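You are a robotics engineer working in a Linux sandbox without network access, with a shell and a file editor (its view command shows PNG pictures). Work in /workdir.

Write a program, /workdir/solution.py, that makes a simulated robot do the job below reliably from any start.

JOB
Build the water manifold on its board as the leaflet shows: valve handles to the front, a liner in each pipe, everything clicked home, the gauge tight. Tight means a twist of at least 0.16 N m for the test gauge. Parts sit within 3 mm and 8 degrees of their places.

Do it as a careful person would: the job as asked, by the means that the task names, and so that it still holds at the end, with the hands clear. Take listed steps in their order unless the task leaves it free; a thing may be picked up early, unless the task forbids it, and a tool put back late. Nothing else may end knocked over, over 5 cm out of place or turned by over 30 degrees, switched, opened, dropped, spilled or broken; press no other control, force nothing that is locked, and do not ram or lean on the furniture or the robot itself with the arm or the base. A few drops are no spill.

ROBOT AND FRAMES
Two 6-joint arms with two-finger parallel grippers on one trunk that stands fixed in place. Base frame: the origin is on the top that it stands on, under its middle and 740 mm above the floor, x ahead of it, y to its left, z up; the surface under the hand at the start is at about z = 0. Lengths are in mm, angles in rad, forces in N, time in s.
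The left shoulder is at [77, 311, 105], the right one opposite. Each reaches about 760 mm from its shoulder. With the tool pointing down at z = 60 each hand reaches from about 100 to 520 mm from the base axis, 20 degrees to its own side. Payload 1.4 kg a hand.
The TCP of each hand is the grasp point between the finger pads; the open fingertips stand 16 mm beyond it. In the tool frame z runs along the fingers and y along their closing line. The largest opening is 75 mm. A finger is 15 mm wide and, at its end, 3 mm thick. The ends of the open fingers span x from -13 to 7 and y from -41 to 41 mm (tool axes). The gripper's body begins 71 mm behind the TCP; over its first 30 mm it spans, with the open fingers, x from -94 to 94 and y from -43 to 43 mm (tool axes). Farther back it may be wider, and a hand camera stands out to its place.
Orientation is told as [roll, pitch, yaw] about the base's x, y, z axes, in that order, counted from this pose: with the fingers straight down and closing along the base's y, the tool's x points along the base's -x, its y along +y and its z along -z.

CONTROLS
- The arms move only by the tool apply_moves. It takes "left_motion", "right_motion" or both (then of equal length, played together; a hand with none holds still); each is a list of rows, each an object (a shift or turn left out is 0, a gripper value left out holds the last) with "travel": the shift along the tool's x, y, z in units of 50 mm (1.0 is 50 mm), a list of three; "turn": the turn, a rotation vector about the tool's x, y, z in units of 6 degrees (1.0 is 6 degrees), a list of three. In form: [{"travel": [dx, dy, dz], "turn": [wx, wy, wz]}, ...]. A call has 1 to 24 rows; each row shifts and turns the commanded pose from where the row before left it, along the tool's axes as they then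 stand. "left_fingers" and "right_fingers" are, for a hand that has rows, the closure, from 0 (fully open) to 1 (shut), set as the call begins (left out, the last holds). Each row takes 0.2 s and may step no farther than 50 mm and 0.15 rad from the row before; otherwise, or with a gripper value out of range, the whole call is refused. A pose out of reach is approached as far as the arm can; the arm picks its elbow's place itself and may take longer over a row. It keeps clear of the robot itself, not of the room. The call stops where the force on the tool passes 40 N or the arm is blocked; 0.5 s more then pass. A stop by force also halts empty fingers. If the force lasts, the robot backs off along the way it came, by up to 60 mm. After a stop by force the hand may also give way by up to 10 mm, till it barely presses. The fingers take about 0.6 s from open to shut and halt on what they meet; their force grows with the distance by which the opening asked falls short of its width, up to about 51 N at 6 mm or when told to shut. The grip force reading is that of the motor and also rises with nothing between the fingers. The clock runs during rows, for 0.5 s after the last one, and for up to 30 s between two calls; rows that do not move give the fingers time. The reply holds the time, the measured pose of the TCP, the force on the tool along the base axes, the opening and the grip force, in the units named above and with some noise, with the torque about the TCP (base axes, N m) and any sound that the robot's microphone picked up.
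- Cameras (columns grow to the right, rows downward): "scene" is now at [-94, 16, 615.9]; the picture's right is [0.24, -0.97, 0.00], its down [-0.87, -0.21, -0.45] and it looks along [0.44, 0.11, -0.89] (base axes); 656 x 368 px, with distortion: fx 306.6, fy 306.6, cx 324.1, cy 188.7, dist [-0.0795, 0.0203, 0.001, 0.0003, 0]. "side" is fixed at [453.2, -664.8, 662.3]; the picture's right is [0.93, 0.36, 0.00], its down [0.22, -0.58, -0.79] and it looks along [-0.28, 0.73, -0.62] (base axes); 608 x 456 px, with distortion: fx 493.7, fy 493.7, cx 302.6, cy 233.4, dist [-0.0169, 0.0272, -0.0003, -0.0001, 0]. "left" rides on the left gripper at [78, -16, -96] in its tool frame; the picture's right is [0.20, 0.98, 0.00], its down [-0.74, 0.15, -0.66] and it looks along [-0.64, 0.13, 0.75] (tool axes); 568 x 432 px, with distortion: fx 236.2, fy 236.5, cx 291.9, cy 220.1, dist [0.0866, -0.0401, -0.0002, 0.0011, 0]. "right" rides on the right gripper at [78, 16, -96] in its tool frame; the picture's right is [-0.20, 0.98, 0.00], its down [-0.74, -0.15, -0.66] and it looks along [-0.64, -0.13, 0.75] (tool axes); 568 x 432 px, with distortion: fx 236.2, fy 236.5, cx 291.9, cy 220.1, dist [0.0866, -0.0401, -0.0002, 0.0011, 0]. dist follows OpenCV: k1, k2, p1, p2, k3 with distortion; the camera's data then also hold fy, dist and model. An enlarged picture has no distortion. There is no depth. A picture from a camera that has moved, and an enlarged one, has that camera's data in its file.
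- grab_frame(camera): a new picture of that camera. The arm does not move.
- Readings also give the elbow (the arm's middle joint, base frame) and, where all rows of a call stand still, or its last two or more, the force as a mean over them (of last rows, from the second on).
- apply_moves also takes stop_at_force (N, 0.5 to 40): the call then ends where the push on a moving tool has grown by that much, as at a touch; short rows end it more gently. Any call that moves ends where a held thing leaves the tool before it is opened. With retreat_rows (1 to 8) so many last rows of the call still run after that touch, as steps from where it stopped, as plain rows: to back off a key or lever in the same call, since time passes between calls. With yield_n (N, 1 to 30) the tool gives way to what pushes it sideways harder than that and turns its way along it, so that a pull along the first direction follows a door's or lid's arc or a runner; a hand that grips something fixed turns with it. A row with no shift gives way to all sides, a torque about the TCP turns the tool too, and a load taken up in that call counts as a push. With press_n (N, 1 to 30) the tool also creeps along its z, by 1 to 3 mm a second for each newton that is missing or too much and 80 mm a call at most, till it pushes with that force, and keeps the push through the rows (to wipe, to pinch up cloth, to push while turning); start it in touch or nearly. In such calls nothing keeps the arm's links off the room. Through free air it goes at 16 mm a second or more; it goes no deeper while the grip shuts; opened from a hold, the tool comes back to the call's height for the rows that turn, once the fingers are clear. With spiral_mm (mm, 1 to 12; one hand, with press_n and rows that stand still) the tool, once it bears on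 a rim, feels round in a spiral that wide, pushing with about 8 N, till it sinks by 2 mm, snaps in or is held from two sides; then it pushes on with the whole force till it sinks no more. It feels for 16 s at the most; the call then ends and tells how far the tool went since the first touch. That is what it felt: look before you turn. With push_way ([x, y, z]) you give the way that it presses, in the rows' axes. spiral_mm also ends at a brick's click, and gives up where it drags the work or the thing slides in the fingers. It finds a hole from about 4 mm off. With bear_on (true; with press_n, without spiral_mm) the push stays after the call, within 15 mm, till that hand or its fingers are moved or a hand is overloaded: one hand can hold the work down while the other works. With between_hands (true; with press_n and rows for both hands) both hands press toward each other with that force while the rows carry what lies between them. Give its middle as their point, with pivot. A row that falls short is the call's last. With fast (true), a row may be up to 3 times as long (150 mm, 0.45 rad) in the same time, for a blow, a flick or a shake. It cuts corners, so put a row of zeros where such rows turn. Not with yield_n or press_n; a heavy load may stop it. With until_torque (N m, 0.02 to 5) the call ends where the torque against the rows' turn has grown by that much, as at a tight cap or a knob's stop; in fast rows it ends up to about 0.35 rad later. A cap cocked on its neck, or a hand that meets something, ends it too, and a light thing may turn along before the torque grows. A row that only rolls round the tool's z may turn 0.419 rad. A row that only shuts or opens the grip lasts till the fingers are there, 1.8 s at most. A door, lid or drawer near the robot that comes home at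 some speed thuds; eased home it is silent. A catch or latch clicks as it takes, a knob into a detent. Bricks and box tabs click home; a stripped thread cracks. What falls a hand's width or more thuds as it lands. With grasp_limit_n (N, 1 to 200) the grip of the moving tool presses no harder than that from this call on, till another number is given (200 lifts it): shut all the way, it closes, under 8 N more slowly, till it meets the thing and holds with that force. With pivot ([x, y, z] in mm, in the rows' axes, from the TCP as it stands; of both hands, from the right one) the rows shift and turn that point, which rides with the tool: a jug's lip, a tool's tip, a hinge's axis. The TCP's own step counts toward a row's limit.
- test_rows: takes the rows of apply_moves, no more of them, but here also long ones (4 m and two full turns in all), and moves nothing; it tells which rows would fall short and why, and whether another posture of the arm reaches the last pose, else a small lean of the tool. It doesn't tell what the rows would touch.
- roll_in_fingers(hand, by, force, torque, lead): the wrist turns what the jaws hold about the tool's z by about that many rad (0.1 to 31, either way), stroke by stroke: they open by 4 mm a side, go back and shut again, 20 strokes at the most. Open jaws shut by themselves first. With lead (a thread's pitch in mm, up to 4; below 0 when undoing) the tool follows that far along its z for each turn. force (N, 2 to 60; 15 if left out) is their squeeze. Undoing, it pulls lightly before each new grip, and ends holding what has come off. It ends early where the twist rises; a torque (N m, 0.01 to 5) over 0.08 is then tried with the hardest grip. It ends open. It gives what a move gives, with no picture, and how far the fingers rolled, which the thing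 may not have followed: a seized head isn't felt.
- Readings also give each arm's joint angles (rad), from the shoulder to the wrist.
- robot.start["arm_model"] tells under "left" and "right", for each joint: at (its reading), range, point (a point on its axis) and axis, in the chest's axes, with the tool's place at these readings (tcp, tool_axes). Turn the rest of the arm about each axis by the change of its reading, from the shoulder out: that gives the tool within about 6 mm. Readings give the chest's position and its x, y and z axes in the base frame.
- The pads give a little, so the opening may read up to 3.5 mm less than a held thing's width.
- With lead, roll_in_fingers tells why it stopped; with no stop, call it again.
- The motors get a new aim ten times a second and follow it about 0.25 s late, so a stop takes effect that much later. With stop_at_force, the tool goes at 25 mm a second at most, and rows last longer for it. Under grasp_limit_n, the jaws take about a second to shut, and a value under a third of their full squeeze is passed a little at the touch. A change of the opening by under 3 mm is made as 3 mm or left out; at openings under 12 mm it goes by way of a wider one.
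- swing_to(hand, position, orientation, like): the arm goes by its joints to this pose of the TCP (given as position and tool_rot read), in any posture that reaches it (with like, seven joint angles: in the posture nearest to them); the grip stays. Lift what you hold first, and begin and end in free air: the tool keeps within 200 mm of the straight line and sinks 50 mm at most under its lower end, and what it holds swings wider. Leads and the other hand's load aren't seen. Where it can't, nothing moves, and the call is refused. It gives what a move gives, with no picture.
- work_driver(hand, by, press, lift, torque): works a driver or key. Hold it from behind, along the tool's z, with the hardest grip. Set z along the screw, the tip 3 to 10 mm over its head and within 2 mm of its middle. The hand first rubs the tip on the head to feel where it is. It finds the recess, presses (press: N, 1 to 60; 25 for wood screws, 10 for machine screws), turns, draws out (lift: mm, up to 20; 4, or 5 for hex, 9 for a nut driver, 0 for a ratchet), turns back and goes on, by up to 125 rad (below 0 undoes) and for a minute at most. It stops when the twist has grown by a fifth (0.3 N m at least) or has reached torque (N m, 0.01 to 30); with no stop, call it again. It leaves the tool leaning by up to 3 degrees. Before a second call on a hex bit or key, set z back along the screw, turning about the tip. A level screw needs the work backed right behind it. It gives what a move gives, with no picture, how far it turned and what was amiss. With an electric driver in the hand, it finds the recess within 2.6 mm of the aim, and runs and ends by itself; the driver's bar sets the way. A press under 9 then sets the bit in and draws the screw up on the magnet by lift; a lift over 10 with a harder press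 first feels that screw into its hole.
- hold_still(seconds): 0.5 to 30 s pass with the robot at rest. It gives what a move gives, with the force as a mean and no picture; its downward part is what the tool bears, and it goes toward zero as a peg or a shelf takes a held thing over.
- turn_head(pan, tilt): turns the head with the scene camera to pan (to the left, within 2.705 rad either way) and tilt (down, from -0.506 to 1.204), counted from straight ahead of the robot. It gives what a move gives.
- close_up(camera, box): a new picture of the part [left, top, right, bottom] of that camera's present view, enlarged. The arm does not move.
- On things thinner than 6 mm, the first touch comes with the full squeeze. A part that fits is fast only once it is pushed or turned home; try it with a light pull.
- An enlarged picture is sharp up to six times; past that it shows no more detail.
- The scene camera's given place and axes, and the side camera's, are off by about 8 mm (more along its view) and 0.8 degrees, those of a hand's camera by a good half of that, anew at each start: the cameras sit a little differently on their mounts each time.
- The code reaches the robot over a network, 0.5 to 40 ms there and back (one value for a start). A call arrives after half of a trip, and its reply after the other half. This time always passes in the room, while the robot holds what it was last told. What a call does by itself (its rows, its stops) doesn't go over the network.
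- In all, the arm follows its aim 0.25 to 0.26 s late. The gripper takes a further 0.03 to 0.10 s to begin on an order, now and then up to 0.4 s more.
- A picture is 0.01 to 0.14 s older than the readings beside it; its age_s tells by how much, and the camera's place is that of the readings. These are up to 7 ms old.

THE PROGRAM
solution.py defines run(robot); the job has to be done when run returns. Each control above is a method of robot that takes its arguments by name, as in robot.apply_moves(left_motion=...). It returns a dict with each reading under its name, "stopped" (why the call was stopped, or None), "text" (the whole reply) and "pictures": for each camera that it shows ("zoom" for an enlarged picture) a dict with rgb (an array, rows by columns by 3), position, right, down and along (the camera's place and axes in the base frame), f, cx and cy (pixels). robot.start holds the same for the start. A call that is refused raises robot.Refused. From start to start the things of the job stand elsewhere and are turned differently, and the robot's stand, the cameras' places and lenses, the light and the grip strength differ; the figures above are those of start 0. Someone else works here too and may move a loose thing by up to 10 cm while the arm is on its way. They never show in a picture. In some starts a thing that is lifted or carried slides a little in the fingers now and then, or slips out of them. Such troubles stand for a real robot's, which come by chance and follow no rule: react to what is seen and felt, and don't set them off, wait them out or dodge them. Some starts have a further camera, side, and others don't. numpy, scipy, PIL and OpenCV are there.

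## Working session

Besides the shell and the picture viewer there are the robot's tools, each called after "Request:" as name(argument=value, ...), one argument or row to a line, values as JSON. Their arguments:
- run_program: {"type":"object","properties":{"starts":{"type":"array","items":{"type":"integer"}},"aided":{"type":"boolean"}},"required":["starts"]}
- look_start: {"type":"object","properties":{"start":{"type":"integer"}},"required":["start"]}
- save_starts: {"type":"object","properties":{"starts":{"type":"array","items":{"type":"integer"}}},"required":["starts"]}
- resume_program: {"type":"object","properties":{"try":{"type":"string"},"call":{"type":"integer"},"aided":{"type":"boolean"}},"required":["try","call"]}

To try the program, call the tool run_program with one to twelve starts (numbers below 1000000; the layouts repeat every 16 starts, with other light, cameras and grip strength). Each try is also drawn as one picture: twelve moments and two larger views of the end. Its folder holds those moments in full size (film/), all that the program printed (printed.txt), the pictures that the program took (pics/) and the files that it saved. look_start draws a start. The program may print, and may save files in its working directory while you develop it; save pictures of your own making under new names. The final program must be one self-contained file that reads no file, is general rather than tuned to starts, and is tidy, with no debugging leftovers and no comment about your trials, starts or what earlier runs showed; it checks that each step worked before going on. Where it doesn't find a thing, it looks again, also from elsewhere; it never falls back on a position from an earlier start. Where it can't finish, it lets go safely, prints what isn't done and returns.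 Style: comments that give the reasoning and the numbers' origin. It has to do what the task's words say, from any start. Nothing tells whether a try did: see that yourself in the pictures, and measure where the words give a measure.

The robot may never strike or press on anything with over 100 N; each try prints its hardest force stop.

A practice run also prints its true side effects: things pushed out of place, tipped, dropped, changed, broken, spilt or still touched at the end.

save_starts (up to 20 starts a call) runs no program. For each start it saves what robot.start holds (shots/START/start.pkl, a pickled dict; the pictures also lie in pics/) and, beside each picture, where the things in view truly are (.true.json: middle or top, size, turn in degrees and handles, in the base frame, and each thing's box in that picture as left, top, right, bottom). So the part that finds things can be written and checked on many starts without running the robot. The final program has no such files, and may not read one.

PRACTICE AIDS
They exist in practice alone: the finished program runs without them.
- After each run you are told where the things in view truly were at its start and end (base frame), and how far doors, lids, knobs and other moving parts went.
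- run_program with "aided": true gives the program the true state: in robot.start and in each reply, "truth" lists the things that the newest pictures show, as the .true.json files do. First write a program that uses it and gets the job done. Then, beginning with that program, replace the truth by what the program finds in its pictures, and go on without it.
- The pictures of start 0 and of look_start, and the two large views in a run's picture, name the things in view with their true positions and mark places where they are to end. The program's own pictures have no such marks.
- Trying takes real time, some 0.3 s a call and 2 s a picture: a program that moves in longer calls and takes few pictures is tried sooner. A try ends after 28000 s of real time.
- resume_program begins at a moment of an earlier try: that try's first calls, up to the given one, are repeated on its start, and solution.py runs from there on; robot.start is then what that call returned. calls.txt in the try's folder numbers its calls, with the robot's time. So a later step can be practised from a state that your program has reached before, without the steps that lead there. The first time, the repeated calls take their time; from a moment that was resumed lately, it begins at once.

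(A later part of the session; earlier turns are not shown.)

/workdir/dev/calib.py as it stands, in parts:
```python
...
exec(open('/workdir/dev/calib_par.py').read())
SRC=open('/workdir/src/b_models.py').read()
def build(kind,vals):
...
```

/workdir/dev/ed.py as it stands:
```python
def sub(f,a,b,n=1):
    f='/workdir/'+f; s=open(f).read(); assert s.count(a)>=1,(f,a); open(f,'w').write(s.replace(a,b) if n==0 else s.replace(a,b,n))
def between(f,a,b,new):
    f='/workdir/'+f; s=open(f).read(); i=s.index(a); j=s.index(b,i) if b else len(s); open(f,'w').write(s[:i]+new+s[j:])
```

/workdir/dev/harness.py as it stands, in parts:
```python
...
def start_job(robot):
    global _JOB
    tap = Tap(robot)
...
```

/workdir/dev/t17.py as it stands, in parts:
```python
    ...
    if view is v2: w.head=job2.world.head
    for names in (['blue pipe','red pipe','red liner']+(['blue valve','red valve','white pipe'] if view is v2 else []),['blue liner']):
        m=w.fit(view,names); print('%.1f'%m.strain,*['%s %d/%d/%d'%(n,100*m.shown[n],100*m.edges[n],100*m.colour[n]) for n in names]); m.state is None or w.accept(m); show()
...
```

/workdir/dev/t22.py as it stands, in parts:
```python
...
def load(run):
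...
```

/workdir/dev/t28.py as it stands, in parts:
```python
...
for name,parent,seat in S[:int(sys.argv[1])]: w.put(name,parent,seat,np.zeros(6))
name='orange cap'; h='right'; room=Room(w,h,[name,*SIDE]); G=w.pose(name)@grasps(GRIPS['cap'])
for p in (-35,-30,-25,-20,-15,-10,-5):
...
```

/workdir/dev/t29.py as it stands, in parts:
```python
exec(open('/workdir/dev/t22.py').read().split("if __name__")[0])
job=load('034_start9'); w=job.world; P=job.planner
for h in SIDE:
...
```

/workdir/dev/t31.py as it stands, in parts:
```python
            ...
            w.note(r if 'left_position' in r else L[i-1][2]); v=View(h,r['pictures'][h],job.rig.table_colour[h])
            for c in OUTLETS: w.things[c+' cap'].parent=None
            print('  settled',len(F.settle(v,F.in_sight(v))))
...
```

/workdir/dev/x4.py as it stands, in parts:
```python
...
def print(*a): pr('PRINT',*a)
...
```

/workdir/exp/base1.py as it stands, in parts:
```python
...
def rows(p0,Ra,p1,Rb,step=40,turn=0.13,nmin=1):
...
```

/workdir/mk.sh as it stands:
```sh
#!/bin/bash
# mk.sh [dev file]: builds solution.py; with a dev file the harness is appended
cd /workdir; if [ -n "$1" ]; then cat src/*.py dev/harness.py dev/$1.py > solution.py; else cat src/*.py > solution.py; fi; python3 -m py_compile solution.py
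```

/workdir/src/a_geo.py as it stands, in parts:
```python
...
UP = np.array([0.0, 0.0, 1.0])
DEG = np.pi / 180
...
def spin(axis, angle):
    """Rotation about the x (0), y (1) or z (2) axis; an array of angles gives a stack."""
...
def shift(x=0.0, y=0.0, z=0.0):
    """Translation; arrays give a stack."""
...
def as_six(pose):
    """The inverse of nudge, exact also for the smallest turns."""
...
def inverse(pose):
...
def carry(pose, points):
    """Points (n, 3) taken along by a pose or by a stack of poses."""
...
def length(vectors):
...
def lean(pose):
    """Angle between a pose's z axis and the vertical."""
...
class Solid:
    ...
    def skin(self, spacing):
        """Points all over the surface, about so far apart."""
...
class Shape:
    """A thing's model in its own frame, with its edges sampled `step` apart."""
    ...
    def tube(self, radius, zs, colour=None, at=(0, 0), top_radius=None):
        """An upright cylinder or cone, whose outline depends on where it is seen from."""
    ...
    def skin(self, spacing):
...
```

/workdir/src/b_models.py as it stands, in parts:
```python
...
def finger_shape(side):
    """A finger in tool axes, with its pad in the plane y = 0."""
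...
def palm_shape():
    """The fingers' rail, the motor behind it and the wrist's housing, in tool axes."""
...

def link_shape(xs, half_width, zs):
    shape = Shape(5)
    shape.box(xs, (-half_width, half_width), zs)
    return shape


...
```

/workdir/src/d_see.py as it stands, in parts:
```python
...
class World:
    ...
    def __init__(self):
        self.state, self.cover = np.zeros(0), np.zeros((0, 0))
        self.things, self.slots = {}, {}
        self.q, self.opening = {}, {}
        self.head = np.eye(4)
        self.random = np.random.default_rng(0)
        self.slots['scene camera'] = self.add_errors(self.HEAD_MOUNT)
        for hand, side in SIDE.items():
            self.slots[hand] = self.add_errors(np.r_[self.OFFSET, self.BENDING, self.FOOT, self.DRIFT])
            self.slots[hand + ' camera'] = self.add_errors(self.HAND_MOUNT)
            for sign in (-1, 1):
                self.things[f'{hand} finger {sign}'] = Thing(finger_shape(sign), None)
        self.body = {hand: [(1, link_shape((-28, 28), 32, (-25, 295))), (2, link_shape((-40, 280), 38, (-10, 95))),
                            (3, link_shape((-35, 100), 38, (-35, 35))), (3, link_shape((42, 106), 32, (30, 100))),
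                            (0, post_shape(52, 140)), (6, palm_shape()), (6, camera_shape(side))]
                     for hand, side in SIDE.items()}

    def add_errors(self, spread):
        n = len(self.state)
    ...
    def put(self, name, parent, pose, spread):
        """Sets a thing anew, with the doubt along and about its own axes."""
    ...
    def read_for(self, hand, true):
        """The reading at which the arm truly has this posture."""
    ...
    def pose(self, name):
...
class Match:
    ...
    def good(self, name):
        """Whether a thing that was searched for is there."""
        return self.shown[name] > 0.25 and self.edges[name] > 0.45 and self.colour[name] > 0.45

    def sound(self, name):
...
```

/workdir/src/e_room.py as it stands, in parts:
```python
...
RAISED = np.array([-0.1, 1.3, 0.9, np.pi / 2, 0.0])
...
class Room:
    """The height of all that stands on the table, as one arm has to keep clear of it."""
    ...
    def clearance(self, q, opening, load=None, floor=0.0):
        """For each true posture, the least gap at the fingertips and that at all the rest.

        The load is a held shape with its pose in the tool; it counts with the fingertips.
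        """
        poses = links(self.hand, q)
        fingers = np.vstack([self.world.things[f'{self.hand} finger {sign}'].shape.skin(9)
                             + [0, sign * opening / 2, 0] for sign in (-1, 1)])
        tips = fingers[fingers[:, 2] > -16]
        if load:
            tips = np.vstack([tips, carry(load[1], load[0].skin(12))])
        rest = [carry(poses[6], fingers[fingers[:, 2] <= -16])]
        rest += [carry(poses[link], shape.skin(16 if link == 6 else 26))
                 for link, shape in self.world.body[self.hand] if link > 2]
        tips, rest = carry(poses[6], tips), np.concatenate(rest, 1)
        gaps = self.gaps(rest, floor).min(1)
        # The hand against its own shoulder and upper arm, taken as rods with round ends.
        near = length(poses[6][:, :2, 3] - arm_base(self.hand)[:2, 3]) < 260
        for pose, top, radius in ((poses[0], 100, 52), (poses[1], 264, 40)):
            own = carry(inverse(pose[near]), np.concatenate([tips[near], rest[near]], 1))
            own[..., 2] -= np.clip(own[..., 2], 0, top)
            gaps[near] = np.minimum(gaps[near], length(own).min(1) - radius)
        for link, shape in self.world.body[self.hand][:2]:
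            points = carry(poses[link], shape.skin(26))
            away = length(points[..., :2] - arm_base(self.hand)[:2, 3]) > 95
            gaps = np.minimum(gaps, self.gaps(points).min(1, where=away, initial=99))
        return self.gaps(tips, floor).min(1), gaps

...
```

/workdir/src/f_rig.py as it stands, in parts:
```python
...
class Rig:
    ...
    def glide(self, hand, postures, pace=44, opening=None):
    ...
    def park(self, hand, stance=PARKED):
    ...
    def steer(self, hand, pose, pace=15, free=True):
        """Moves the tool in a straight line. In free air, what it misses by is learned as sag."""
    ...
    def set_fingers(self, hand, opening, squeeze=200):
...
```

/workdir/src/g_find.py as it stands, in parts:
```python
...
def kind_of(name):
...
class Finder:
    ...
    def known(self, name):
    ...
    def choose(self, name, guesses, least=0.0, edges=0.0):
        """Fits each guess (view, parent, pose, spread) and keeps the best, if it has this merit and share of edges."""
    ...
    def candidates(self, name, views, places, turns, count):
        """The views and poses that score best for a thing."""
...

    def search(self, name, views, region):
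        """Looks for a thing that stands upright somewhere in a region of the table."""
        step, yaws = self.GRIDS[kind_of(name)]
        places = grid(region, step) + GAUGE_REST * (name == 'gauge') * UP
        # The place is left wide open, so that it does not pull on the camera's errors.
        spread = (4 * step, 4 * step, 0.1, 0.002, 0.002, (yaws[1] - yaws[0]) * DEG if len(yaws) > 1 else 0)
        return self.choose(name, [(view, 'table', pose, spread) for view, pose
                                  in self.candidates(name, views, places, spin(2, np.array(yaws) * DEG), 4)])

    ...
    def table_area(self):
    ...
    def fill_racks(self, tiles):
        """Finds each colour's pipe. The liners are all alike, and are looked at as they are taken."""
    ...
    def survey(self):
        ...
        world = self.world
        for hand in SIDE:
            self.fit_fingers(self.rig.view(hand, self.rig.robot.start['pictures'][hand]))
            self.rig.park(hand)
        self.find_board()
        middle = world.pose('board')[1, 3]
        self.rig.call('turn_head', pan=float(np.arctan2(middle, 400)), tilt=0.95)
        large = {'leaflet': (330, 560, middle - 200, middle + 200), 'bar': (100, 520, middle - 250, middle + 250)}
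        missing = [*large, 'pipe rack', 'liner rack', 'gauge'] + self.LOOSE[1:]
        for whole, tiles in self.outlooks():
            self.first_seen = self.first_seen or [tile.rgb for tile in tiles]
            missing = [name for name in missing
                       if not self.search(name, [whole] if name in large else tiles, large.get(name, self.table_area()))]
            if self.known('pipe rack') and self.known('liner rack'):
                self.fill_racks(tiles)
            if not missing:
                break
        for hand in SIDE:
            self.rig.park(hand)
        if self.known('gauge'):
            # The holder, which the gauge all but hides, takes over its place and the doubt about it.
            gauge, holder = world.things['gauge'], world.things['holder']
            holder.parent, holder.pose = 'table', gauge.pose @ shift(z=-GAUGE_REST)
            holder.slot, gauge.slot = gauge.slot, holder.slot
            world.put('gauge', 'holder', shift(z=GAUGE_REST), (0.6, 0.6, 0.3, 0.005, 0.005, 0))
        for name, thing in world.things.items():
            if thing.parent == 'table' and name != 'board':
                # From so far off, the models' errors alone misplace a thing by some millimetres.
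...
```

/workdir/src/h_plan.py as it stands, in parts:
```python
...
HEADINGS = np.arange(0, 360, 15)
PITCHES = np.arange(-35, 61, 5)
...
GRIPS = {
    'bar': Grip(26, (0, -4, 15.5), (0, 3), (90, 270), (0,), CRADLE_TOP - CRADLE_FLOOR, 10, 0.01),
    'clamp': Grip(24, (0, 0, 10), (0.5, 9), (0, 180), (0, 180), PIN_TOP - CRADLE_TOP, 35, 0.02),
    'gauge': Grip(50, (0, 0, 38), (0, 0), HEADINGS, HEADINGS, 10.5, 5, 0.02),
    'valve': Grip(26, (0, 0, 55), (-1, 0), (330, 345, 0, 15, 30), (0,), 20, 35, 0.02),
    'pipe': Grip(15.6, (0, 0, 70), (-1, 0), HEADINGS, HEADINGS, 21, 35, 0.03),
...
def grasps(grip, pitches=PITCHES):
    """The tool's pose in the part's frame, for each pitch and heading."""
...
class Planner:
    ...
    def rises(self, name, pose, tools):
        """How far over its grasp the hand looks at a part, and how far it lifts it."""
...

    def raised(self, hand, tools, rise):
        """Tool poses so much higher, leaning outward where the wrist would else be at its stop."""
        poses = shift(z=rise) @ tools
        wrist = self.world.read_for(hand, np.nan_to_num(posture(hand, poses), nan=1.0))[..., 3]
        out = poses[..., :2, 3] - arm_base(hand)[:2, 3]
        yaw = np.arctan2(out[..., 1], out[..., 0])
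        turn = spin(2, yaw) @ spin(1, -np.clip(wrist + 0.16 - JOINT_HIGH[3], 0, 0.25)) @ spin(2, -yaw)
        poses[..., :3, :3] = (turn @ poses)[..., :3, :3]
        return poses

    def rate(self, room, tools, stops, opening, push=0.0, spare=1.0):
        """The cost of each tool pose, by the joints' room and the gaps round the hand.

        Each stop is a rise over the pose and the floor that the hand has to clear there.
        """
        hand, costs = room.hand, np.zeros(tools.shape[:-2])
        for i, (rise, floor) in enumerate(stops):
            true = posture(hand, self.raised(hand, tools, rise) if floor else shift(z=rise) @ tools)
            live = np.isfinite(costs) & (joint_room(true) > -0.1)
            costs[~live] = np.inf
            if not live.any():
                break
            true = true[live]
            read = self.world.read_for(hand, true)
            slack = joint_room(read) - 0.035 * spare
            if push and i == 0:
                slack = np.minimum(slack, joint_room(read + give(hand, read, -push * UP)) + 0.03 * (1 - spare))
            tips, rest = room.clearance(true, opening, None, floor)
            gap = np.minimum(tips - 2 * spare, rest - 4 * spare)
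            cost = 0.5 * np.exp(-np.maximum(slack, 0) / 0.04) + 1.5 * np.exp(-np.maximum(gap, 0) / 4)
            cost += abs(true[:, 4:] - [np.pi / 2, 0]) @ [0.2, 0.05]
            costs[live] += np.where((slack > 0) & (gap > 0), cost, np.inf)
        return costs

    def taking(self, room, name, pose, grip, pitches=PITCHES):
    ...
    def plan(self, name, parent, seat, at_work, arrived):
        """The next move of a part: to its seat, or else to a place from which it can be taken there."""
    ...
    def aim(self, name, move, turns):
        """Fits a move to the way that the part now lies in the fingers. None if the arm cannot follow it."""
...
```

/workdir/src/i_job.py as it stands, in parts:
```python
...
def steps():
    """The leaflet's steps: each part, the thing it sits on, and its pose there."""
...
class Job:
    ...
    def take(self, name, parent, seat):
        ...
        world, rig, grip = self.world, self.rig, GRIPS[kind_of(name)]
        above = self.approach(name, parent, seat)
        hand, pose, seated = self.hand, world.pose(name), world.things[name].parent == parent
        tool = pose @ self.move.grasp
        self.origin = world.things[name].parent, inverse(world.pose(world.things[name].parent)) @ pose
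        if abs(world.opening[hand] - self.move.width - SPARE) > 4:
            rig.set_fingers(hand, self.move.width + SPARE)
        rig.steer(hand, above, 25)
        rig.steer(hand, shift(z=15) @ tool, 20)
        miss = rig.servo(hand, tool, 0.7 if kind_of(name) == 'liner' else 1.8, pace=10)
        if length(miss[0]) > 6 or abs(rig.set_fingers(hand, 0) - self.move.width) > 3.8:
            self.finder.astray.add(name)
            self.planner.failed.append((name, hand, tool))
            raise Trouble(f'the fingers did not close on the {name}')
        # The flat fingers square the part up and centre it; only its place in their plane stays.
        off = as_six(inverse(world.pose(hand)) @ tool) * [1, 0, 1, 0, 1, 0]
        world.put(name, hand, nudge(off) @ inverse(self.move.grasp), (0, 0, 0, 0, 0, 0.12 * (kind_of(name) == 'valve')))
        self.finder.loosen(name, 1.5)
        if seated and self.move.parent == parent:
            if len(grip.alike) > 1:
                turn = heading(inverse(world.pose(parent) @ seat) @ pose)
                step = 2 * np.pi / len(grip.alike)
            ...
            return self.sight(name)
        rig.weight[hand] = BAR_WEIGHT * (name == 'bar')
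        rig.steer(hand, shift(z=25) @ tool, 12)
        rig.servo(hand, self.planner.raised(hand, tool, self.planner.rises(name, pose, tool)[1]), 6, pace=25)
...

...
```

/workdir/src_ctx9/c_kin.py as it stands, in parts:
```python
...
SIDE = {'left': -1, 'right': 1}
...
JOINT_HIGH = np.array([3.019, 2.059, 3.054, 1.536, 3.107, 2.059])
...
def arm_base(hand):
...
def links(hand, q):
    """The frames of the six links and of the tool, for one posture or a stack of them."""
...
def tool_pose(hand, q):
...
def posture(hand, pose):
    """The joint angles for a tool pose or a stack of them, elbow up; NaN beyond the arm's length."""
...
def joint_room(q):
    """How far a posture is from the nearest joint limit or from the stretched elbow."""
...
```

```bash
cd /workdir; export OMP_NUM_THREADS=1; cat > /tmp/e6.py <<'E'
exec(open('/workdir/dev/ed.py').read())
sub('src/d_see.py','''        """Whether a thing that was searched for is there."""
        return self.shown[name] > 0.25 and self.edges[name] > 0.45 and self.colour[name] > 0.45
''','''        """Whether a thing that was searched for is there. Glare may wash out some of its colour."""
        edges, colour = self.edges[name], self.colour[name]
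        return self.shown[name] > 0.25 and (min(edges, colour) > 0.45 or (edges > 0.75 and colour > 0.3))
''')
sub('src/g_find.py','''    def search(self, name, views, region):''','''    def search(self, name, views, region, least=0.0):''')
sub('src/g_find.py','''spin(2, np.array(yaws) * DEG), 4)])''','''spin(2, np.array(yaws) * DEG), count)], least)''')
sub('src/g_find.py','''        return self.choose(name, [(view, 'table', pose, spread) for view, pose
                                  in self.candidates(name, views, places, spin''','''        count = 12 if name == 'white cap' else 4    # any bright patch of the table passes for white
        return self.choose(name, [(view, 'table', pose, spread) for view, pose
                                  in self.candidates(name, views, places, spin''')
between('src/g_find.py',"        missing = [*large, 'pipe rack'","        if self.known('gauge'):","""
        def all_found(whole, tiles, least):
            for name in [*large, 'pipe rack', 'liner rack', 'gauge'] + self.LOOSE[1:]:
                if not self.known(name):
                    self.search(name, [whole] if name in large else tiles, large.get(name, self.table_area()),
                                least * (name in self.LOOSE))
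            if self.known('pipe rack') and self.known('liner rack'):
                self.fill_racks(tiles)
            return all(self.known(name) for name in ['leaflet', 'red liner', 'gauge'] + self.LOOSE)

        # A part in plain view has a merit of 1.6 and more. A poorer match may be false, and is the last resort.
        outlooks = self.outlooks()
        first = next(outlooks)
        self.first_seen = [tile.rgb for tile in first[1]]
        found = all_found(*first, 1.5) or any(all_found(*views, 1.5) for views in outlooks)
        for hand in SIDE:
            self.rig.park(hand)
        if not found:
            all_found(*first, 0)
""")
E
python3 /tmp/e6.py; sed -i 's/^            for c in OUTLETS:$/            for c in ("white",)*5+("red",):/; s/print(.  .,c,ok,.*/print(c[0],int(ok),"%.1f"%max([l[6] for l in LOG if l[7]]+[0]),end="; ")/' dev/t31.py; timeout 500 python3 dev/t31.py 037_start25 037_start30 037_start31 | cut -c1-200
```

```text
037_start25 15 pos False
  settled 4
w 1 1.6; w 0 0.0; w 1 1.6; w 1 1.6; w 0 0.0; r 1 1.6; 037_start25 17 pos False
  settled 5
w 1 1.6; w 1 1.6; w 1 1.6; w 1 1.6; w 1 1.6; r 0 0.0; 037_start25 19 pos False
  settled 6
w 1 1.7; w 1 1.7; w 1 1.7; w 1 1.7; w 1 1.7; r 1 1.4; 037_start30 15 pos False
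  settled 4
w 1 1.8; w 1 1.8; w 1 1.8; w 1 1.8; w 1 1.8; r 1 1.7; 037_start31 15 pos False
  settled 4
w 1 1.8; w 1 1.8; w 1 1.8; w 1 1.8; w 1 1.8; r 0 0.0; 
```

```bash
cd /workdir; cat > dev/x10.py <<'E'
def run(robot):
    job,S=start_job(robot); rig,w=job.rig,job.world; out=[]
    h='right'; rig.park('left'); q0=np.array([0.0,0.0,1.6,1.3,np.pi/2,0]); RS=np.arange(124,50,-4)
    rig.glide(h,[np.r_[rig.aim[h][0],RAISED],q0]); rig.set_fingers(h,39)
    for z in (20,55,97):
        for p in range(-50,21,10):
            for hd in range(-120,121,15):
                T=arm_base(h)@shift(RS,0,z)@spin(2,hd*DEG)@spin(1,np.pi-p*DEG); q=posture(h,T); Ta=shift(40,0,10)@T[0]; qa=posture(h,Ta)
                if joint_room(q[8])<0.0 or joint_room(qa)<0.0: continue
                Ts=list(tool_pose(h,np.linspace(q0,qa,6)))+list(T); rows=[]
                for a,b in zip(Ts,Ts[1:]):
                    s=as_six(inverse(a)@b); rows.append({'travel':(s[:3]/50).tolist(),'turn':(s[3:]/(6*DEG)).tolist()})
                try: t=robot.test_rows(**{h+'_motion':rows})['text']
                except robot.Refused as e: t='REFUSED '+str(e)
                out.append((z,p,hd,T,t))
    pickle.dump(out,open('rows.pkl','wb'))
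E
./mk.sh x10
```

```text
(no output)
```

Request:
run_program(
  starts=[15],
  aided=true,
)

```text
start 15: the program ran to its end; ended at 30 s after 371 calls; force stops 0; side effects: none; picture: runs/038_start15/film.png
truly, at the start (base frame, mm): brass manifold bar middle [368.0, -61.0, 26.0], turned -82.0 degrees; pipe liner middle [285.0, -327.0, 18.0], turned -90.0 degrees; pipe liner middle [285.0, -369.0, 18.0], turned -90.0 degrees; pipe liner middle [285.0, -411.0, 18.0], turned -90.0 degrees; pipe liner middle [285.0, -453.0, 18.0], turned -90.0 degrees; saddle clamp middle [441.0, 279.0, 9.0], turned -90.0 degrees; saddle clamp middle [376.0, 217.0, 9.0], turned -106.0 degrees; test gauge middle [390.0, 365.0, 31.0], turned -90.0 degrees; red ball valve middle [271.0, 307.0, 33.0], turned -69.0 degrees; blue ball valve middle [131.0, 240.0, 33.0], turned -65.0 degrees; white ball valve middle [323.0, 160.0, 33.0], turned -82.0 degrees; orange ball valve middle [143.0, 296.0, 33.0], turned -67.0 degrees; red pipe length middle [360.0, -369.0, 48.0], turned -90.0 degrees; blue pipe length middle [360.0, -453.0, 48.0], turned -90.0 degrees; white pipe length middle [360.0, -327.0, 48.0], turned -90.0 degrees; orange pipe length middle [360.0, -411.0, 48.0], turned -90.0 degrees
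truly, at the end (base frame, mm): brass manifold bar middle [368.0, -61.0, 26.0], turned -82.0 degrees; pipe liner middle [285.0, -327.0, 18.0], turned -90.0 degrees; pipe liner middle [285.0, -369.0, 18.0], turned -90.0 degrees; pipe liner middle [285.0, -411.0, 18.0], turned -90.0 degrees; pipe liner middle [285.0, -453.0, 18.0], turned -90.0 degrees; saddle clamp middle [441.0, 279.0, 9.0], turned -90.0 degrees; saddle clamp middle [376.0, 217.0, 9.0], turned -106.0 degrees; test gauge middle [390.0, 365.0, 31.0], turned -90.0 degrees; red ball valve middle [271.0, 307.0, 33.0], turned -69.0 degrees; blue ball valve middle [131.0, 240.0, 33.0], turned -65.0 degrees; white ball valve middle [323.0, 160.0, 33.0], turned -82.0 degrees; orange ball valve middle [143.0, 296.0, 33.0], turned -67.0 degrees; red pipe length middle [360.0, -369.0, 48.0], turned -90.0 degrees; blue pipe length middle [360.0, -453.0, 48.0], turned -90.0 degrees; white pipe length middle [360.0, -327.0, 48.0], turned -90.0 degrees; orange pipe length middle [360.0, -411.0, 48.0], turned -90.0 degrees
```

```bash
cd /workdir; export OMP_NUM_THREADS=1; cat > dev/t32.py <<'E'
exec(open('/workdir/dev/t25.py').read().rsplit('if __name__',1)[0])
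O=pickle.load(open('/workdir/runs/038_start15/rows.pkl','rb')); RS=np.arange(124,50,-4); h='right'; room=Room(W,h,['x',*SIDE]); DATA=[]; tab={}
for z,p,hd,T,t in O:
    m=re.search(r'\(row (\d+): ([^;]*)',t); k=int(m.group(1)) if m else 25; body=bool(m) and 'body' in m.group(2)
    if k<=6: tab[z,p,hd]='  x'; continue
    DATA.append((z,p,hd,RS[k-7],body,posture(h,T[k-7]),posture(h,T[min(k-6,18)]))); tab[z,p,hd]='%3d%s'%(RS[k-7],'' if body else 'j')
if __name__=='__main__':
  for z,p,hd,r,body,qo,qb in DATA:
    R2=np.arange(160,40,-2); T=arm_base(h)@shift(R2,0,z)@spin(2,hd*DEG)@spin(1,np.pi-p*DEG); g=np.minimum(*room.clearance(np.nan_to_num(posture(h,T)),39,None,-99))
    tab[z,p,hd]+='%+d'%(R2[np.argmax(g<=4)]+2-r) if (g<=4).any() else ''
  for z in (20,55,97):
    hs=range(-105,106,15); print('z%-3d'%z,''.join('%-8d'%a for a in hs))
    for p in range(-50,21,10): print('%4d'%p,''.join('%-8s'%tab.get((z,p,a),'') for a in hs).rstrip())
E
timeout 300 python3 dev/t32.py
```

```text
z20  -105    -90     -75     -60     -45     -30     -15     0       15      30      45      60      75      90      105     
 -50 108+54   88+74   72+90   64+98   56+106  56+106  60+102  68+94   72+90   76+86   84+78   92+70   96+66   96+66  108+54
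 -40 108+12   88+14   72+10   64+20   56+26   64+22   76+26   84+28   88+22   92+26   96+24  100+14   96+4    88+14  112+8
 -30 108+14  100+8    84+6    68+14   60+22   72+18   88+24  100+24  108+14  108+22  108+18  104+4    92+0    96+12  112+10
 -20 112+8   104+12   96+8    84+0    68+12   76+20  100+24  120+18    x       x     120+8   100+0    96+8   100+16  112+8
 -10 116+8   108+10  104+8    96+4    84-6    84+20  116+20    x       x       x     124+2    96+4   100+12  104+14  112+6
   0 116+10  112+6   112+8   104+10   96+0   104+8     x       x       x       x     124+4   104+10  108+12  108+10  116+6
  10 116+10  112+10  116+10  112+14  108+8   116+0     x       x       x       x       x     112+14  112+14  112+8   116+10
  20 116+46  112+50  116+46  120+42  116+46  120+42    x       x       x       x     116+46  116+46  112+50  112+50  116+46
z55  -105    -90     -75     -60     -45     -30     -15     0       15      30      45      60      75      90      105     
 -50 108+12   96+8    84-2    72+12   72+12                                           84+36   88+30   88+22   96+8   112+8
 -40 112+10  100+10   88+0    76+8    68+14   68+18   68+36   80+34   88+24   88+32   88+34   88+24   88+10  100+10  112+8
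 -30 112+10  104+10   96+2    84-2    72+10   64+24   72+38   92+32   96+24   96+32   92+30   88+18   96+2   104+10  108+16
 -20 116+6   108+8   100+6    92-4    80+0    72+18   80+38  104+32  108+22  108+30  100+22   92+2   100+6   104+12  112+12
 -10 116+6   108+8   108+6   100+0    88-4    76+14  100+26    x       x       x     108+10  100+0   104+10  108+8   116+8
   0 116+2   112+6   112+8   108+4    96-2    84+6   116+22    x       x       x     112+4   108+4   112+8   108+10  116+6
  10 112+0   112+4   116+8   112+10  104+4    96+6     x       x       x       x     108+14  116+6   116+8   112+8   116+4
  20 108-2   112+4   116+10  120+8   116+4   108+4     x       x       x       x     120+4   120+8   120+6   112+6   112+4
z97  -105    -90     -75     -60     -45     -30     -15     0       15      30      45      60      75      90      105     
 -50 104+16   96+10                                                                                          100+6   108+12
 -40 104+10   92+12   88-2                                                                            88+4    96+8   104+10
 -30 100+8    92+10   88-2    88-2    88-4                                            88+26   84+12   88-2    96+6   100+10
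 -20 100+0    92+6    92-4    92-6    88-4    84-4    80+22   84+40   88+30   84+42   88+20   88-2    88+0    92+6   100+4
 -10 100-2    96-2    92-2    92-4    88-2    84-4    76+30   92+42  100+28   88+42   88+12   92-4    92-2    92+2   100-2
   0 100-4    96-4    96-4    96-4    88+0    84-4    76+36  108+38  108+34   92+42   88+8    92+0    96-4    96-4   100-4
  10 100-6    96-2   100-4    96-2    92-2    84-2    80+44    x       x     116+24   92-2    96-2   100-4    96-2   100-6
  20                 100-2   100-2    96-2    88-4    80+60    x       x       x      96-2   100-2   100-2
```

```bash
cd /workdir; export OMP_NUM_THREADS=1; cat > dev/t33.py <<'E'
exec(open('/workdir/dev/t32.py').read().rsplit('if __name__',1)[0])
from scipy.optimize import differential_evolution as de
D=[d for d in DATA if d[4]]; ok=np.array([d[5] for d in D]); bad=np.array([d[6] for d in D]); mid=(ok+bad)/2
P=links(h,mid); fing=np.vstack([finger_shape(k).skin(9)+[0,k*19.5,0] for k in (-1,1)]); palm=palm_shape().skin(16)
toT=inverse(P[0])@P[6]; toU=inverse(P[1])@P[6]
def rodd(T,pts,lo,hi,x=0):
    p=carry(T,pts); p[...,0]-=x; p[...,2]-=np.clip(p[...,2],lo,hi); return length(p).min(1)
hand=np.vstack([fing,palm]); sub=lambda T:hand[np.unique(np.concatenate([np.argsort(length(carry(T,hand)-[0,0,z]),1)[:,:2].ravel() for z in (20,60,100,140,200)]))]
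hT,hU=sub(toT),sub(toU)
def gaps(v):
    top,R,Ru,rc,rcu,cx,cy,cz=v; cam=np.array([[cx,cy,cz]])
    return np.array([rodd(toT,hT,0,top)-R,rodd(toU,hU,0,264)-Ru,rodd(toT,cam,0,top)-rc,rodd(toU,cam,0,264)-rcu])
def cost(v):
    g=gaps(v).min(0); return np.mean(np.where(g>0,2,1)*abs(g))
for B in ([(60,130),(40,70),(20,60),(40,100),(30,90),(60,100),(0,30),(-120,-80)],[(60,130),(40,70),(20,60),(40,100),(30,90),(84,84.1),(17,17.1),(-104,-103.9)]):
    r=de(cost,B,popsize=6,maxiter=50,seed=0,polish=False); g=gaps(r.x); print(r.x.round(),r.fun,pc(g.min(0)),[ (k,(g.argmin(0)==k).sum(),pc(g.min(0)[g.argmin(0)==k]) if (g.argmin(0)==k).any() else '') for k in range(4)])
print([(D[i][:4],round(g.min(0)[i])) for i in np.argsort(-g.min(0))[:14]])
E
timeout 500 python3 dev/t33.py
```

```text
[ 130.   50.   37.   66.   67.   67.   18. -112.] 5.207639032352342 [-23. -10.  -7.  -2.   5.   9.  11.] [(0, np.int64(91), array([-23., -17., -10.,  -2.,   4.,   7.,   7.])), (1, np.int64(117), array([-13.,  -8.,  -7.,  -2.,   8.,  10.,  11.])), (2, np.int64(1), array([3., 3., 3., 3., 3., 3., 3.])), (3, np.int64(92), array([-11.,  -8.,  -7.,  -1.,   2.,   5.,   7.]))]
[ 113.   41.   44.   75.   53.   84.   17. -104.] 5.993283114213374 [-20. -15. -11.  -4.   3.   5.  10.] [(0, np.int64(11), array([-14., -14., -13.,  -6.,   2.,   3.,   3.])), (1, np.int64(207), array([-20., -15., -11.,  -5.,   2.,   4.,   7.])), (2, np.int64(17), array([-12., -10.,  -7.,  -3.,   2.,   6.,  10.])), (3, np.int64(66), array([-7., -7., -6., -2.,  5.,  7.,  9.]))]
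[((20, -20, 45, np.int64(120)), 10), ((20, -30, 60, np.int64(104)), 9), ((20, -40, 75, np.int64(96)), 8), ((97, 10, 105, np.int64(100)), 7), ((97, 10, -105, np.int64(100)), 7), ((55, -10, 45, np.int64(108)), 7), ((20, -50, 90, np.int64(96)), 6), ((20, -40, 60, np.int64(100)), 6), ((20, -50, -90, np.int64(88)), 5), ((20, -50, 75, np.int64(96)), 5), ((97, 0, -90, np.int64(96)), 5), ((97, 0, 90, np.int64(96)), 5), ((97, 0, -120, np.int64(112)), 5), ((20, -30, 45, np.int64(108)), 5)]
```

```bash
cd /workdir; export OMP_NUM_THREADS=1; cat > dev/t33.py <<'E'
exec(open('/workdir/dev/t32.py').read().rsplit('if __name__',1)[0])
from scipy.optimize import differential_evolution as de
D=[d for d in DATA if d[4]]; ok=np.array([d[5] for d in D]); bad=np.array([d[6] for d in D]); mid=(ok+bad)/2
P=links(h,mid); fing=np.vstack([finger_shape(k).skin(12)+[0,k*19.5,0] for k in (-1,1)])
A=carry(inverse(P[6])@P[0],np.outer(np.linspace(0,105,12),UP)); zu=np.linspace(0,264,28); U0=carry(inverse(P[6])@P[1],np.outer(zu,UP))
fA=length(A[:,:,None]-fing).min(2); fU=length(U0[:,:,None]-fing).min(2)
def box(p,lo,hi): return length(np.maximum(0,np.maximum(lo-p,p-hi)))
def gaps(v):
    Rb,R0,R1,zk,x0,x1,w,z0,z1,rc,cx,cy,cz,rf=v; Ru=np.where(zu<zk,R0,R1)
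    lo,hi=np.array([x0,-w,z0]),np.array([x1,w,z1]); c=np.array([cx,cy,cz])
    return np.array([(fA-Rb).min(1)-rf,(fU-Ru).min(1)-rf,(box(A,lo,hi)-Rb).min(1),(box(U0,lo,hi)-Ru).min(1),(length(A-c)-Rb).min(1)-rc,(length(U0-c)-Ru).min(1)-rc])
def cost(v):
    g=gaps(v).min(0); return np.mean(np.where(g>0,1.5,1)*abs(g))
B=[(25,65),(30,65),(20,55),(0,120),(-100,-40),(-20,20),(25,70),(-160,-90),(-85,-50),(10,45),(55,100),(0,30),(-125,-80),(-12,12)]
r=de(cost,B,popsize=6,maxiter=220,seed=0,polish=False,tol=1e-4); g=gaps(r.x); print(r.x.round(),r.fun,pc(g.min(0)))
for k in range(6): print(k,(g.argmin(0)==k).sum(),pc(g.min(0)[g.argmin(0)==k]) if (g.argmin(0)==k).any() else '')
print([(D[i][:3],round(g.min(0)[i])) for i in np.argsort(-abs(g.min(0)))[:14]])
E
timeout 500 python3 dev/t33.py
```

```text
[  35.   46.   38.   48.  -75.    7.   44.  -90.  -56.   15.   76.   18. -103.   -0.] 2.0656503073672017 [-9. -5. -3. -0.  2.  4. 11.]
0 6 [-7. -7. -7. -2.  5.  8. 10.]
1 85 [-2. -2. -2. -0.  2.  3.  8.]
2 0 
3 131 [-9. -5. -4. -0.  2.  4. 11.]
4 0 
5 79 [-7. -6. -3. -0.  2.  5.  8.]
[((20, -50, -90), 11), ((20, -50, -75), 10), ((20, -50, -105), 9), ((20, 20, 45), -9), ((20, 20, -45), -9), ((20, -50, 105), 8), ((20, 20, 60), -8), ((55, -50, -45), 8), ((20, -50, -45), -7), ((20, -20, -30), -7), ((20, -40, -45), -7), ((20, -30, -45), -6), ((20, -30, -30), -6), ((20, 10, -30), 6)]
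```

```bash
cd /workdir; export OMP_NUM_THREADS=1; cat > /tmp/e7.py <<'E'
exec(open('/workdir/dev/ed.py').read())
sub('src/b_models.py','def link_shape(','''def guarded_shape(side):
    """The palm and the camera as the robot keeps them off its own arm, mapped with test_rows."""
    shape = Shape(5)
    shape.box((-94, 8), (-44, 44), (-96, -58))
    shape.tube(14, (-113, -93), at=(76, 18 * side))
    return shape


def link_shape(''')
sub('src/d_see.py',"""                     for hand, side in SIDE.items()}
""","""                     for hand, side in SIDE.items()}
        self.guarded = {hand: guarded_shape(side) for hand, side in SIDE.items()}
""")
between('src/e_room.py',"        tips, rest = carry(poses[6], tips)","        for link, shape in self.world.body[self.hand][:2]","""        gaps = self.gaps(np.concatenate(rest, 1), floor).min(1)
        # The hand against its own arm's foot, shoulder and upper arm, taken as rods with round ends.
        near = length(poses[6][:, :2, 3] - arm_base(self.hand)[:2, 3]) < 260
        guarded = np.vstack([tips, fingers, self.world.guarded[self.hand].skin(14)])
        for link, top, radius in ((0, 105, 35), (1, 48, 46), (1, 264, 38)):
            own = carry(inverse(poses[link][near]) @ poses[6][near], guarded)
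            own[..., 2] -= np.clip(own[..., 2], 0, top)
            gaps[near] = np.minimum(gaps[near], length(own).min(1) - radius)
""")
sub('src/e_room.py',"return self.gaps(tips, floor).min(1), gaps","return self.gaps(carry(poses[6], tips), floor).min(1), gaps")
sub('src/h_plan.py','''    def raised(self, hand, tools, rise):
        """Tool poses so much higher, leaning outward where the wrist would else be at its stop."""
        poses = shift(z=rise) @ tools
''','''    def lifted(self, hand, tools, rise):
        """Tool poses so much higher. Close to the shoulder, which overhangs, they slant away along the fingers' plane."""
        away = np.clip(100 - length(tools[..., :2, 3] - arm_base(hand)[:2, 3]), 0, 35) * np.minimum(rise / 40, 1.3)
        return shift(-away * tools[..., 0, 0], -away * tools[..., 1, 0], rise) @ tools

    def raised(self, hand, tools, rise):
        """Like lifted, but leaning outward where the wrist would else be at its stop."""
        poses = self.lifted(hand, tools, rise)
''')
sub('src/h_plan.py',"posture(hand, self.raised(hand, tools, rise) if floor else shift(z=rise) @ tools)","posture(hand, (self.raised if floor else self.lifted)(hand, tools, rise))")
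sub('src/i_job.py',"rig.steer(hand, shift(z=15) @ tool, 20)","rig.steer(hand, self.planner.lifted(hand, tool, 15), 20)")
sub('src/i_job.py',"rig.steer(hand, shift(z=25) @ tool, 12)","rig.steer(hand, self.planner.lifted(hand, tool, 25), 12)")
E
python3 /tmp/e7.py; timeout 300 python3 dev/t32.py | cut -c1-125; cat > dev/t26.py <<'E'
exec(open('/workdir/dev/t22.py').read().split("if __name__")[0])
for run,name in (('034_start9','orange cap'),('037_start31','orange cap'),('037_start29','red cap'),('037_start28','orange valve'),('037_start31','blue valve'),('037_start31','orange valve')):
    job=load(run); w=job.world; P=job.planner; S=list(steps()); k=[s[0] for s in S].index(name)
    for n,parent,seat in S[:k]: w.put(n,parent,seat,np.zeros(6))
    if run=='037_start28': w.put(name,'table',shift(138,343)@spin(2,24*DEG),np.zeros(6))
    print(run,name,w.pose(name)[:2,3].round(),end=': ')
    for h in SIDE:
        c=P.taking(Room(w,h,[name,*SIDE]),name,w.pose(name),GRIPS[kind_of(name)])
        print(h,np.isfinite(c).sum(),['%d/%d %.1f'%(PITCHES[i//24],HEADINGS[i%24],c.flat[i]) for i in np.argsort(c.ravel())[:5] if np.isfinite(c.flat[i])],end=' ')
    m=P.plan(*S[k],None,False); print('\n   ->',round(m.cost,1),m.hand,m.parent,round(180-lean(m.grasp)/DEG),m.seat is not None and m.seat[:3,3])
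E
timeout 400 python3 dev/t26.py
```

```text
z20  -105    -90     -75     -60     -45     -30     -15     0       15      30      45      60      75      90      105     
 -50 108+54   88+74   72+90   64+98   56+106  56+106  60+102  68+94   72+90   76+86   84+78   92+70   96+66   96+66  108+54
 -40 108+2    88+4    72+0    64+2    56+12   64+14   76+10   84+8    88+10   92+10   96+8   100+4    96+4    88+8   112-2
 -30 108+6   100+2    84+6    68+4    60+10   72+12   88+10  100+6   108+6   108+8   108+4   104+2    92+2    96+6   112+2
 -20 112+4   104+4    96+4    84+4    68+4    76+14  100+10  120+0     x       x     120+0   100+4    96+4   100+8   112+4
 -10 116+2   108+2   104+4    96+4    84+4    84+14  116+8     x       x       x     124+2    96+4   100+8   104+6   112+6
   0 116+2   112+0   112+2   104+6    96+6   104+2     x       x       x       x     124+6   104+6   108+6   108+4   116+2
  10 116+2   112+0   116+0   112+8   108+10  116-10    x       x       x       x       x     112+8   112+4   112+2   116+2
  20 116+46  112+50  116+46  120+42  116+46  120+42    x       x       x       x     116+46  116+46  112+50  112+50  116+46
z55  -105    -90     -75     -60     -45     -30     -15     0       15      30      45      60      75      90      105     
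 -50 108+4    96+4    84+2    72+2    72-6                                            84+8    88+6    88+6    96+4   112+0
 -40 112+0   100+4    88+4    76+4    68+2    68-2    68+8    80+4    88+6    88+10   88+6    88+6    88+4   100+4   112+0
 -30 112+2   104+4    96+2    84+4    72+4    64+8    72+14   92+2    96+8    96+8    92+10   88+8    96+2   104+4   108+6
 -20 116+0   108+2   100+4    92+2    80+4    72+8    80+22  104+8   108+12  108+10  100+12   92+4   100+4   104+6   112+4
 -10 116+0   108+2   108+2   100+2    88+4    76+10  100+14    x       x       x     108+8   100+2   104+6   108+2   116+2
   0 116+0   112+0   112+2   108+2    96+6    84+4   116+12    x       x       x     112+6   108+2   112+2   108+4   116+2
  10 112+2   112+0   116+0   112+6   104+8    96+4     x       x       x       x     108+10  116+2   116+0   112+2   116+0
  20 108+4   112-2   116+2   120+2   116+6   108+4     x       x       x       x     120+6   120+2   120-2   112+2   112+2
z97  -105    -90     -75     -60     -45     -30     -15     0       15      30      45      60      75      90      105     
 -50 104+6    96+6                                                                                           100+2   108+2
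 -40 104+2    92+8    88+4                                                                            88+4    96+4   104+4
 -30 100+6    92+6    88+6    88+4    88+2                                            88+0    84+6    88+6    96+2   100+6
 -20 100+6    92+4    92+2    92+0    88+2    84+2    80+0    84+6    88+12   84+12   88+0    88+4    88+6    92+4   100+6
 -10 100+4    96+2    92+4    92+2    88+4    84+2    76+4    92+6   100+10   88+10   88+2    92+2    92+4    92+6   100+4
   0 100+4    96+2    96+4    96+2    88+6    84+2    76+8   108+4   108+14   92+14   88+6    92+6    96+4    96+2   100+4
  10 100+2    96+4   100+2    96+6    92+4    84+6    80+26    x       x     116+12   92+4    96+6   100+2    96+4   100+2
  20                 100+4   100+6    96+6    88+4    80+46    x       x       x      96+6   100+6   100+4
034_start9 orange cap [ 133. -246.]: left 0 [] right 3 ['-5/0 1.2', '-30/330 3.2', '-25/330 3.4'] 
   -> 7.2 right orange pipe 30 [ 0.   0.  63.3]
037_start31 orange cap [ 132. -290.]: left 0 [] right 3 ['-30/315 1.7', '-35/315 2.1', '-25/315 2.5'] 
   -> 5.7 right orange pipe 30 [ 0.   0.  63.3]
037_start29 red cap [ 133. -261.]: left 0 [] right 10 ['-20/345 0.8', '-25/345 0.9', '-15/345 1.1', '-30/345 1.1', '-35/345 1.5'] 
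   -> 7.9 right table 20 [ 160. -100.    0.]
037_start28 orange valve [138. 343.]: left 0 [] right 0 [] 
   -> 0.1 left table 0 False
037_start31 blue valve [133. 245.]: left 3 ['-5/330 1.1', '-10/330 1.2', '0/330 1.5'] right 0 [] 
   -> 7.0 left table 5 [ 140. -100.    0.]
037_start31 orange valve [146. 301.]: left 1 ['-10/15 2.4'] right 0 [] 
   -> 8.9 left table 10 [140. 100.   0.]
```

```bash
cd /workdir; export OMP_NUM_THREADS=1; cat > dev/t28.py <<'E'
exec(open('/workdir/dev/t22.py').read().split("if __name__")[0])
run,name,h=sys.argv[1:4]; job=load(run); w=job.world; P=job.planner
S=list(steps()); k=[s[0] for s in S].index(name)
for n,parent,seat in S[:k]: w.put(n,parent,seat,np.zeros(6))
if run=='037_start28': w.put(name,'table',shift(138,343)@spin(2,24*DEG),np.zeros(6))
g=GRIPS[kind_of(name)]; room=Room(w,h,[name,*SIDE]); G=w.pose(name)@grasps(g)
for hd in eval(sys.argv[4]):
  for p in (-35,-30,-25,-20,-15,-10,-5):
    T=G[list(PITCHES).index(p),hd//15]; look,lift=P.rises(name,w.pose(name),T); s=''
    for rise,floor in [(3, 0), (25, 0), (look, 66), (lift, 66)]:
        q=posture(h,(P.raised if floor else P.lifted)(h,T,rise)); a,b=room.clearance(q[None],g.width+14,None,floor); s+=' | %5.2f %4.0f %4.0f'%(joint_room(w.read_for(h,q)),a[0],b[0])
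    print(p,hd,s)
E
python3 dev/t28.py 037_start28 'orange valve' left 15,30;  python3 dev/t28.py 037_start31 'orange valve' left 15,30
```

```text
-35 15  |  0.17   28    9 |  0.07   28   14 |  0.05   15   14 | -0.07   28   22
-30 15  |  0.20   28    6 |  0.10   28   12 |  0.07   15   14 | -0.04   28   22
-25 15  |  0.23   28    1 |  0.13   28   10 |  0.09   15   13 | -0.01   28   22
-20 15  |  0.25   28   -5 |  0.16   28    8 |  0.11   15   12 |  0.01   28   22
-15 15  |  0.27   28  -10 |  0.18   28    5 |  0.13   15   11 |  0.03   28   21
-10 15  |  0.30   28  -14 |  0.21   28    2 |  0.15   15   10 |  0.06   28   21
-5 15  |  0.32   28  -18 |  0.23   28   -3 |  0.17   16    8 |  0.08   28   21
-35 30  |  0.18   28   17 |  0.08   28   17 |  0.05   14   17 | -0.07   28   19
-30 30  |  0.20   28   14 |  0.11   28   19 |  0.07   15   18 | -0.04   28   21
-25 30  |  0.23   28   10 |  0.13   28   19 |  0.09   15   19 | -0.01   28   22
-20 30  |  0.25   28    6 |  0.16   28   19 |  0.11   15   20 |  0.01   28   23
-15 30  |  0.27   28    3 |  0.18   28   17 |  0.13   15   21 |  0.03   28   24
-10 30  |  0.29   28    0 |  0.21   28   13 |  0.15   15   22 |  0.05   28   25
-5 30  |  0.31   28   -1 |  0.23   28    9 |  0.17   16   21 |  0.07   28   26
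-35 15  |  0.19   28   17 |  0.09   28   14 |  0.06   14   13 | -0.07   28   16
-30 15  |  0.21   28   15 |  0.11   28   15 |  0.07   14   14 | -0.04   28   17
-25 15  |  0.23   28   13 |  0.14   28   14 |  0.09   14   15 | -0.02   28   19
-20 15  |  0.25   28   10 |  0.16   28   13 |  0.11   15   16 |  0.01   28   20
-15 15  |  0.27   28    8 |  0.18   28   12 |  0.13   15   17 |  0.03   28   21
-10 15  |  0.28   28    4 |  0.20   28   10 |  0.15   15   16 |  0.05   28   22
-5 15  |  0.30   28    1 |  0.22   28    9 |  0.16   16   16 |  0.07   28   22
-35 30  |  0.20   28    9 |  0.10   28    9 |  0.06   14   11 | -0.08   28   13
-30 30  |  0.22   28    7 |  0.12   28    8 |  0.08   14   11 | -0.05   28   15
-25 30  |  0.24   28    4 |  0.14   28    7 |  0.09   14   10 | -0.02   28   16
-20 30  |  0.25   28    1 |  0.16   28    5 |  0.11   14   10 | -0.00   28   16
-15 30  |  0.27   28   -3 |  0.18   28    4 |  0.12   15    9 |  0.02   28   16
-10 30  |  0.28   28   -6 |  0.19   28    2 |  0.14   15    8 |  0.04   28   17
-5 30  |  0.28   28  -10 |  0.21   28   -0 |  0.15   16    7 |  0.06   28   17
```

```bash
cd /workdir; export OMP_NUM_THREADS=1; python3 - <<'E'
exec(open('/workdir/dev/ed.py').read())
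sub('src/h_plan.py',"""        turn = spin(2, yaw) @ spin(1, -np.clip(wrist + 0.16 - JOINT_HIGH[3], 0, 0.25)) @ spin(2, -yaw)
""","""        leaning = np.clip(wrist + 0.16 - JOINT_HIGH[3], 0, np.clip(rise / 170, 0.25, 0.5))
        turn = spin(2, yaw) @ spin(1, -leaning) @ spin(2, -yaw)
""")
E
timeout 200 python3 dev/t26.py; timeout 350 python3 dev/t22.py 037_start27 037_start28 037_start29 037_start31 037_start30 034_start1 034_start2
```

```text
034_start9 orange cap [ 133. -246.]: left 0 [] right 3 ['-5/0 1.2', '-30/330 3.2', '-25/330 3.4'] 
   -> 7.2 right orange pipe 30 [ 0.   0.  63.3]
037_start31 orange cap [ 132. -290.]: left 0 [] right 3 ['-30/315 1.7', '-35/315 2.1', '-25/315 2.5'] 
   -> 5.7 right orange pipe 30 [ 0.   0.  63.3]
037_start29 red cap [ 133. -261.]: left 0 [] right 10 ['-20/345 0.8', '-25/345 0.9', '-15/345 1.1', '-30/345 1.1', '-35/345 1.5'] 
   -> 7.9 right table 20 [ 160. -100.    0.]
037_start28 orange valve [138. 343.]: left 0 [] right 0 [] 
   -> 0.1 left table 0 False
037_start31 blue valve [133. 245.]: left 3 ['-5/330 1.1', '-10/330 1.2', '0/330 1.5'] right 0 [] 
   -> 7.0 left table 5 [ 140. -100.    0.]
037_start31 orange valve [146. 301.]: left 1 ['-10/15 2.4'] right 0 [] 
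   -> 8.9 left table 10 [140. 100.   0.]
037_start27 y141 5s ba:l1.7/0 cl:l1.0/0 cl:l1.6/5 ga:l0.5/0 va:l0.5/0 va:l0.7/0 va:l0.6/0 va:l0.7/5 pi:l3.2/40 pi:r2.8/30 pi:r1.1/25 pi:r0.8/20 li:l2.5/20 li:l2.1/25 li:l2.6/30 li:r2.5/20 ca:l4.9/45 ca:l2.9/30 ca:l1.5/15 ca:l1.9/20
037_start28 y144 4s ba:l1.7/0 cl:l0.9/0 cl:l1.2/0 ga:l0.5/0 va:l0.4/0 va:l0.8/0 va:l0.8/0 va: LOOK pi:l3.2/40 pi:r2.9/30 pi:r1.1/25 pi:r0.7/20 li:l2.5/20 li:l2.1/25 li:l2.6/30 li:r2.5/20 ca:l3.3/30 ca:l1.5/15 ca:l2.0/25 ca:l1.9/20
037_start29 y138 7s ba:l1.8/0 cl:l1.8/10 cl:l1.1/0 ga:l0.4/0 va:l0.4/0 va:l0.7/0 va:l0.6/5 va:l0.8/5 pi:l3.2/40 pi:r2.8/30 pi:r1.0/20 pi:r0.7/20 li:l2.5/20 li:l2.1/25 li:l2.7/30 li:r2.5/20 ca:r7.1/20>l2.4/15 ca:l1.8/25 ca:l1.7/20 ca:l3.9/25
037_start31 y-52 12s ba:r1.7/0 cl:l2.0/0 cl:l6.2/0>r1.8/0 ga:l1.1/0 va:l0.4/5 va:l6.2/5>l1.3/10 va:l1.5/20 va:l8.1/10>r1.7/0 pi:r1.1/15 pi:r0.9/15 pi:r0.6/15 pi:r0.6/15 li:r1.7/20 li:r1.6/20 li:r1.6/15 li:r1.7/20 ca:r1.6/20 ca:r1.7/15 ca:r1.6/15 ca:r4.9/30
037_start30 y-153 6s ba:r1.7/0 cl:l1.9/0 cl:l6.4/0>r2.0/5 ga:l1.4/0 va:l1.3/15 va:l4.8/45 va:r1.8/5 va:r0.8/5 pi:r1.0/15 pi:r0.8/15 pi:r0.7/15 pi:r0.7/15 li:r1.6/20 li:r1.7/20 li:r1.8/20 li:r2.0/20 ca:r1.9/15 ca:r1.9/15 ca:r1.8/20 ca:r1.9/20
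034_start1 y146 4s ba:l1.8/0 cl:l1.3/0 cl:l1.1/0 ga:l0.5/0 va:l0.5/0 va:l0.7/0 va:l0.7/0 va:l0.8/5 pi:l3.3/40 pi:r3.2/35 pi:r1.1/25 pi:r0.8/20 li:l2.5/20 li:l2.1/25 li:l2.6/30 li:r2.6/20 ca:l5.1/45 ca:l2.8/30 ca:l2.6/30 ca:l1.6/20
034_start2 y188 4s ba:l1.8/0 cl:l2.1/0 cl:l1.1/0 ga:l0.7/0 va:l0.3/0 va:l0.8/0 va:l0.8/0 va:l1.0/0 pi:l2.0/30 pi:r3.9/40 pi:r1.7/30 pi:r0.9/20 li:l2.5/20 li:l1.6/20 li:l1.8/20 li:l2.6/30 ca:l3.6/40 ca:l1.6/15 ca:l2.4/30 ca:l1.7/15
```

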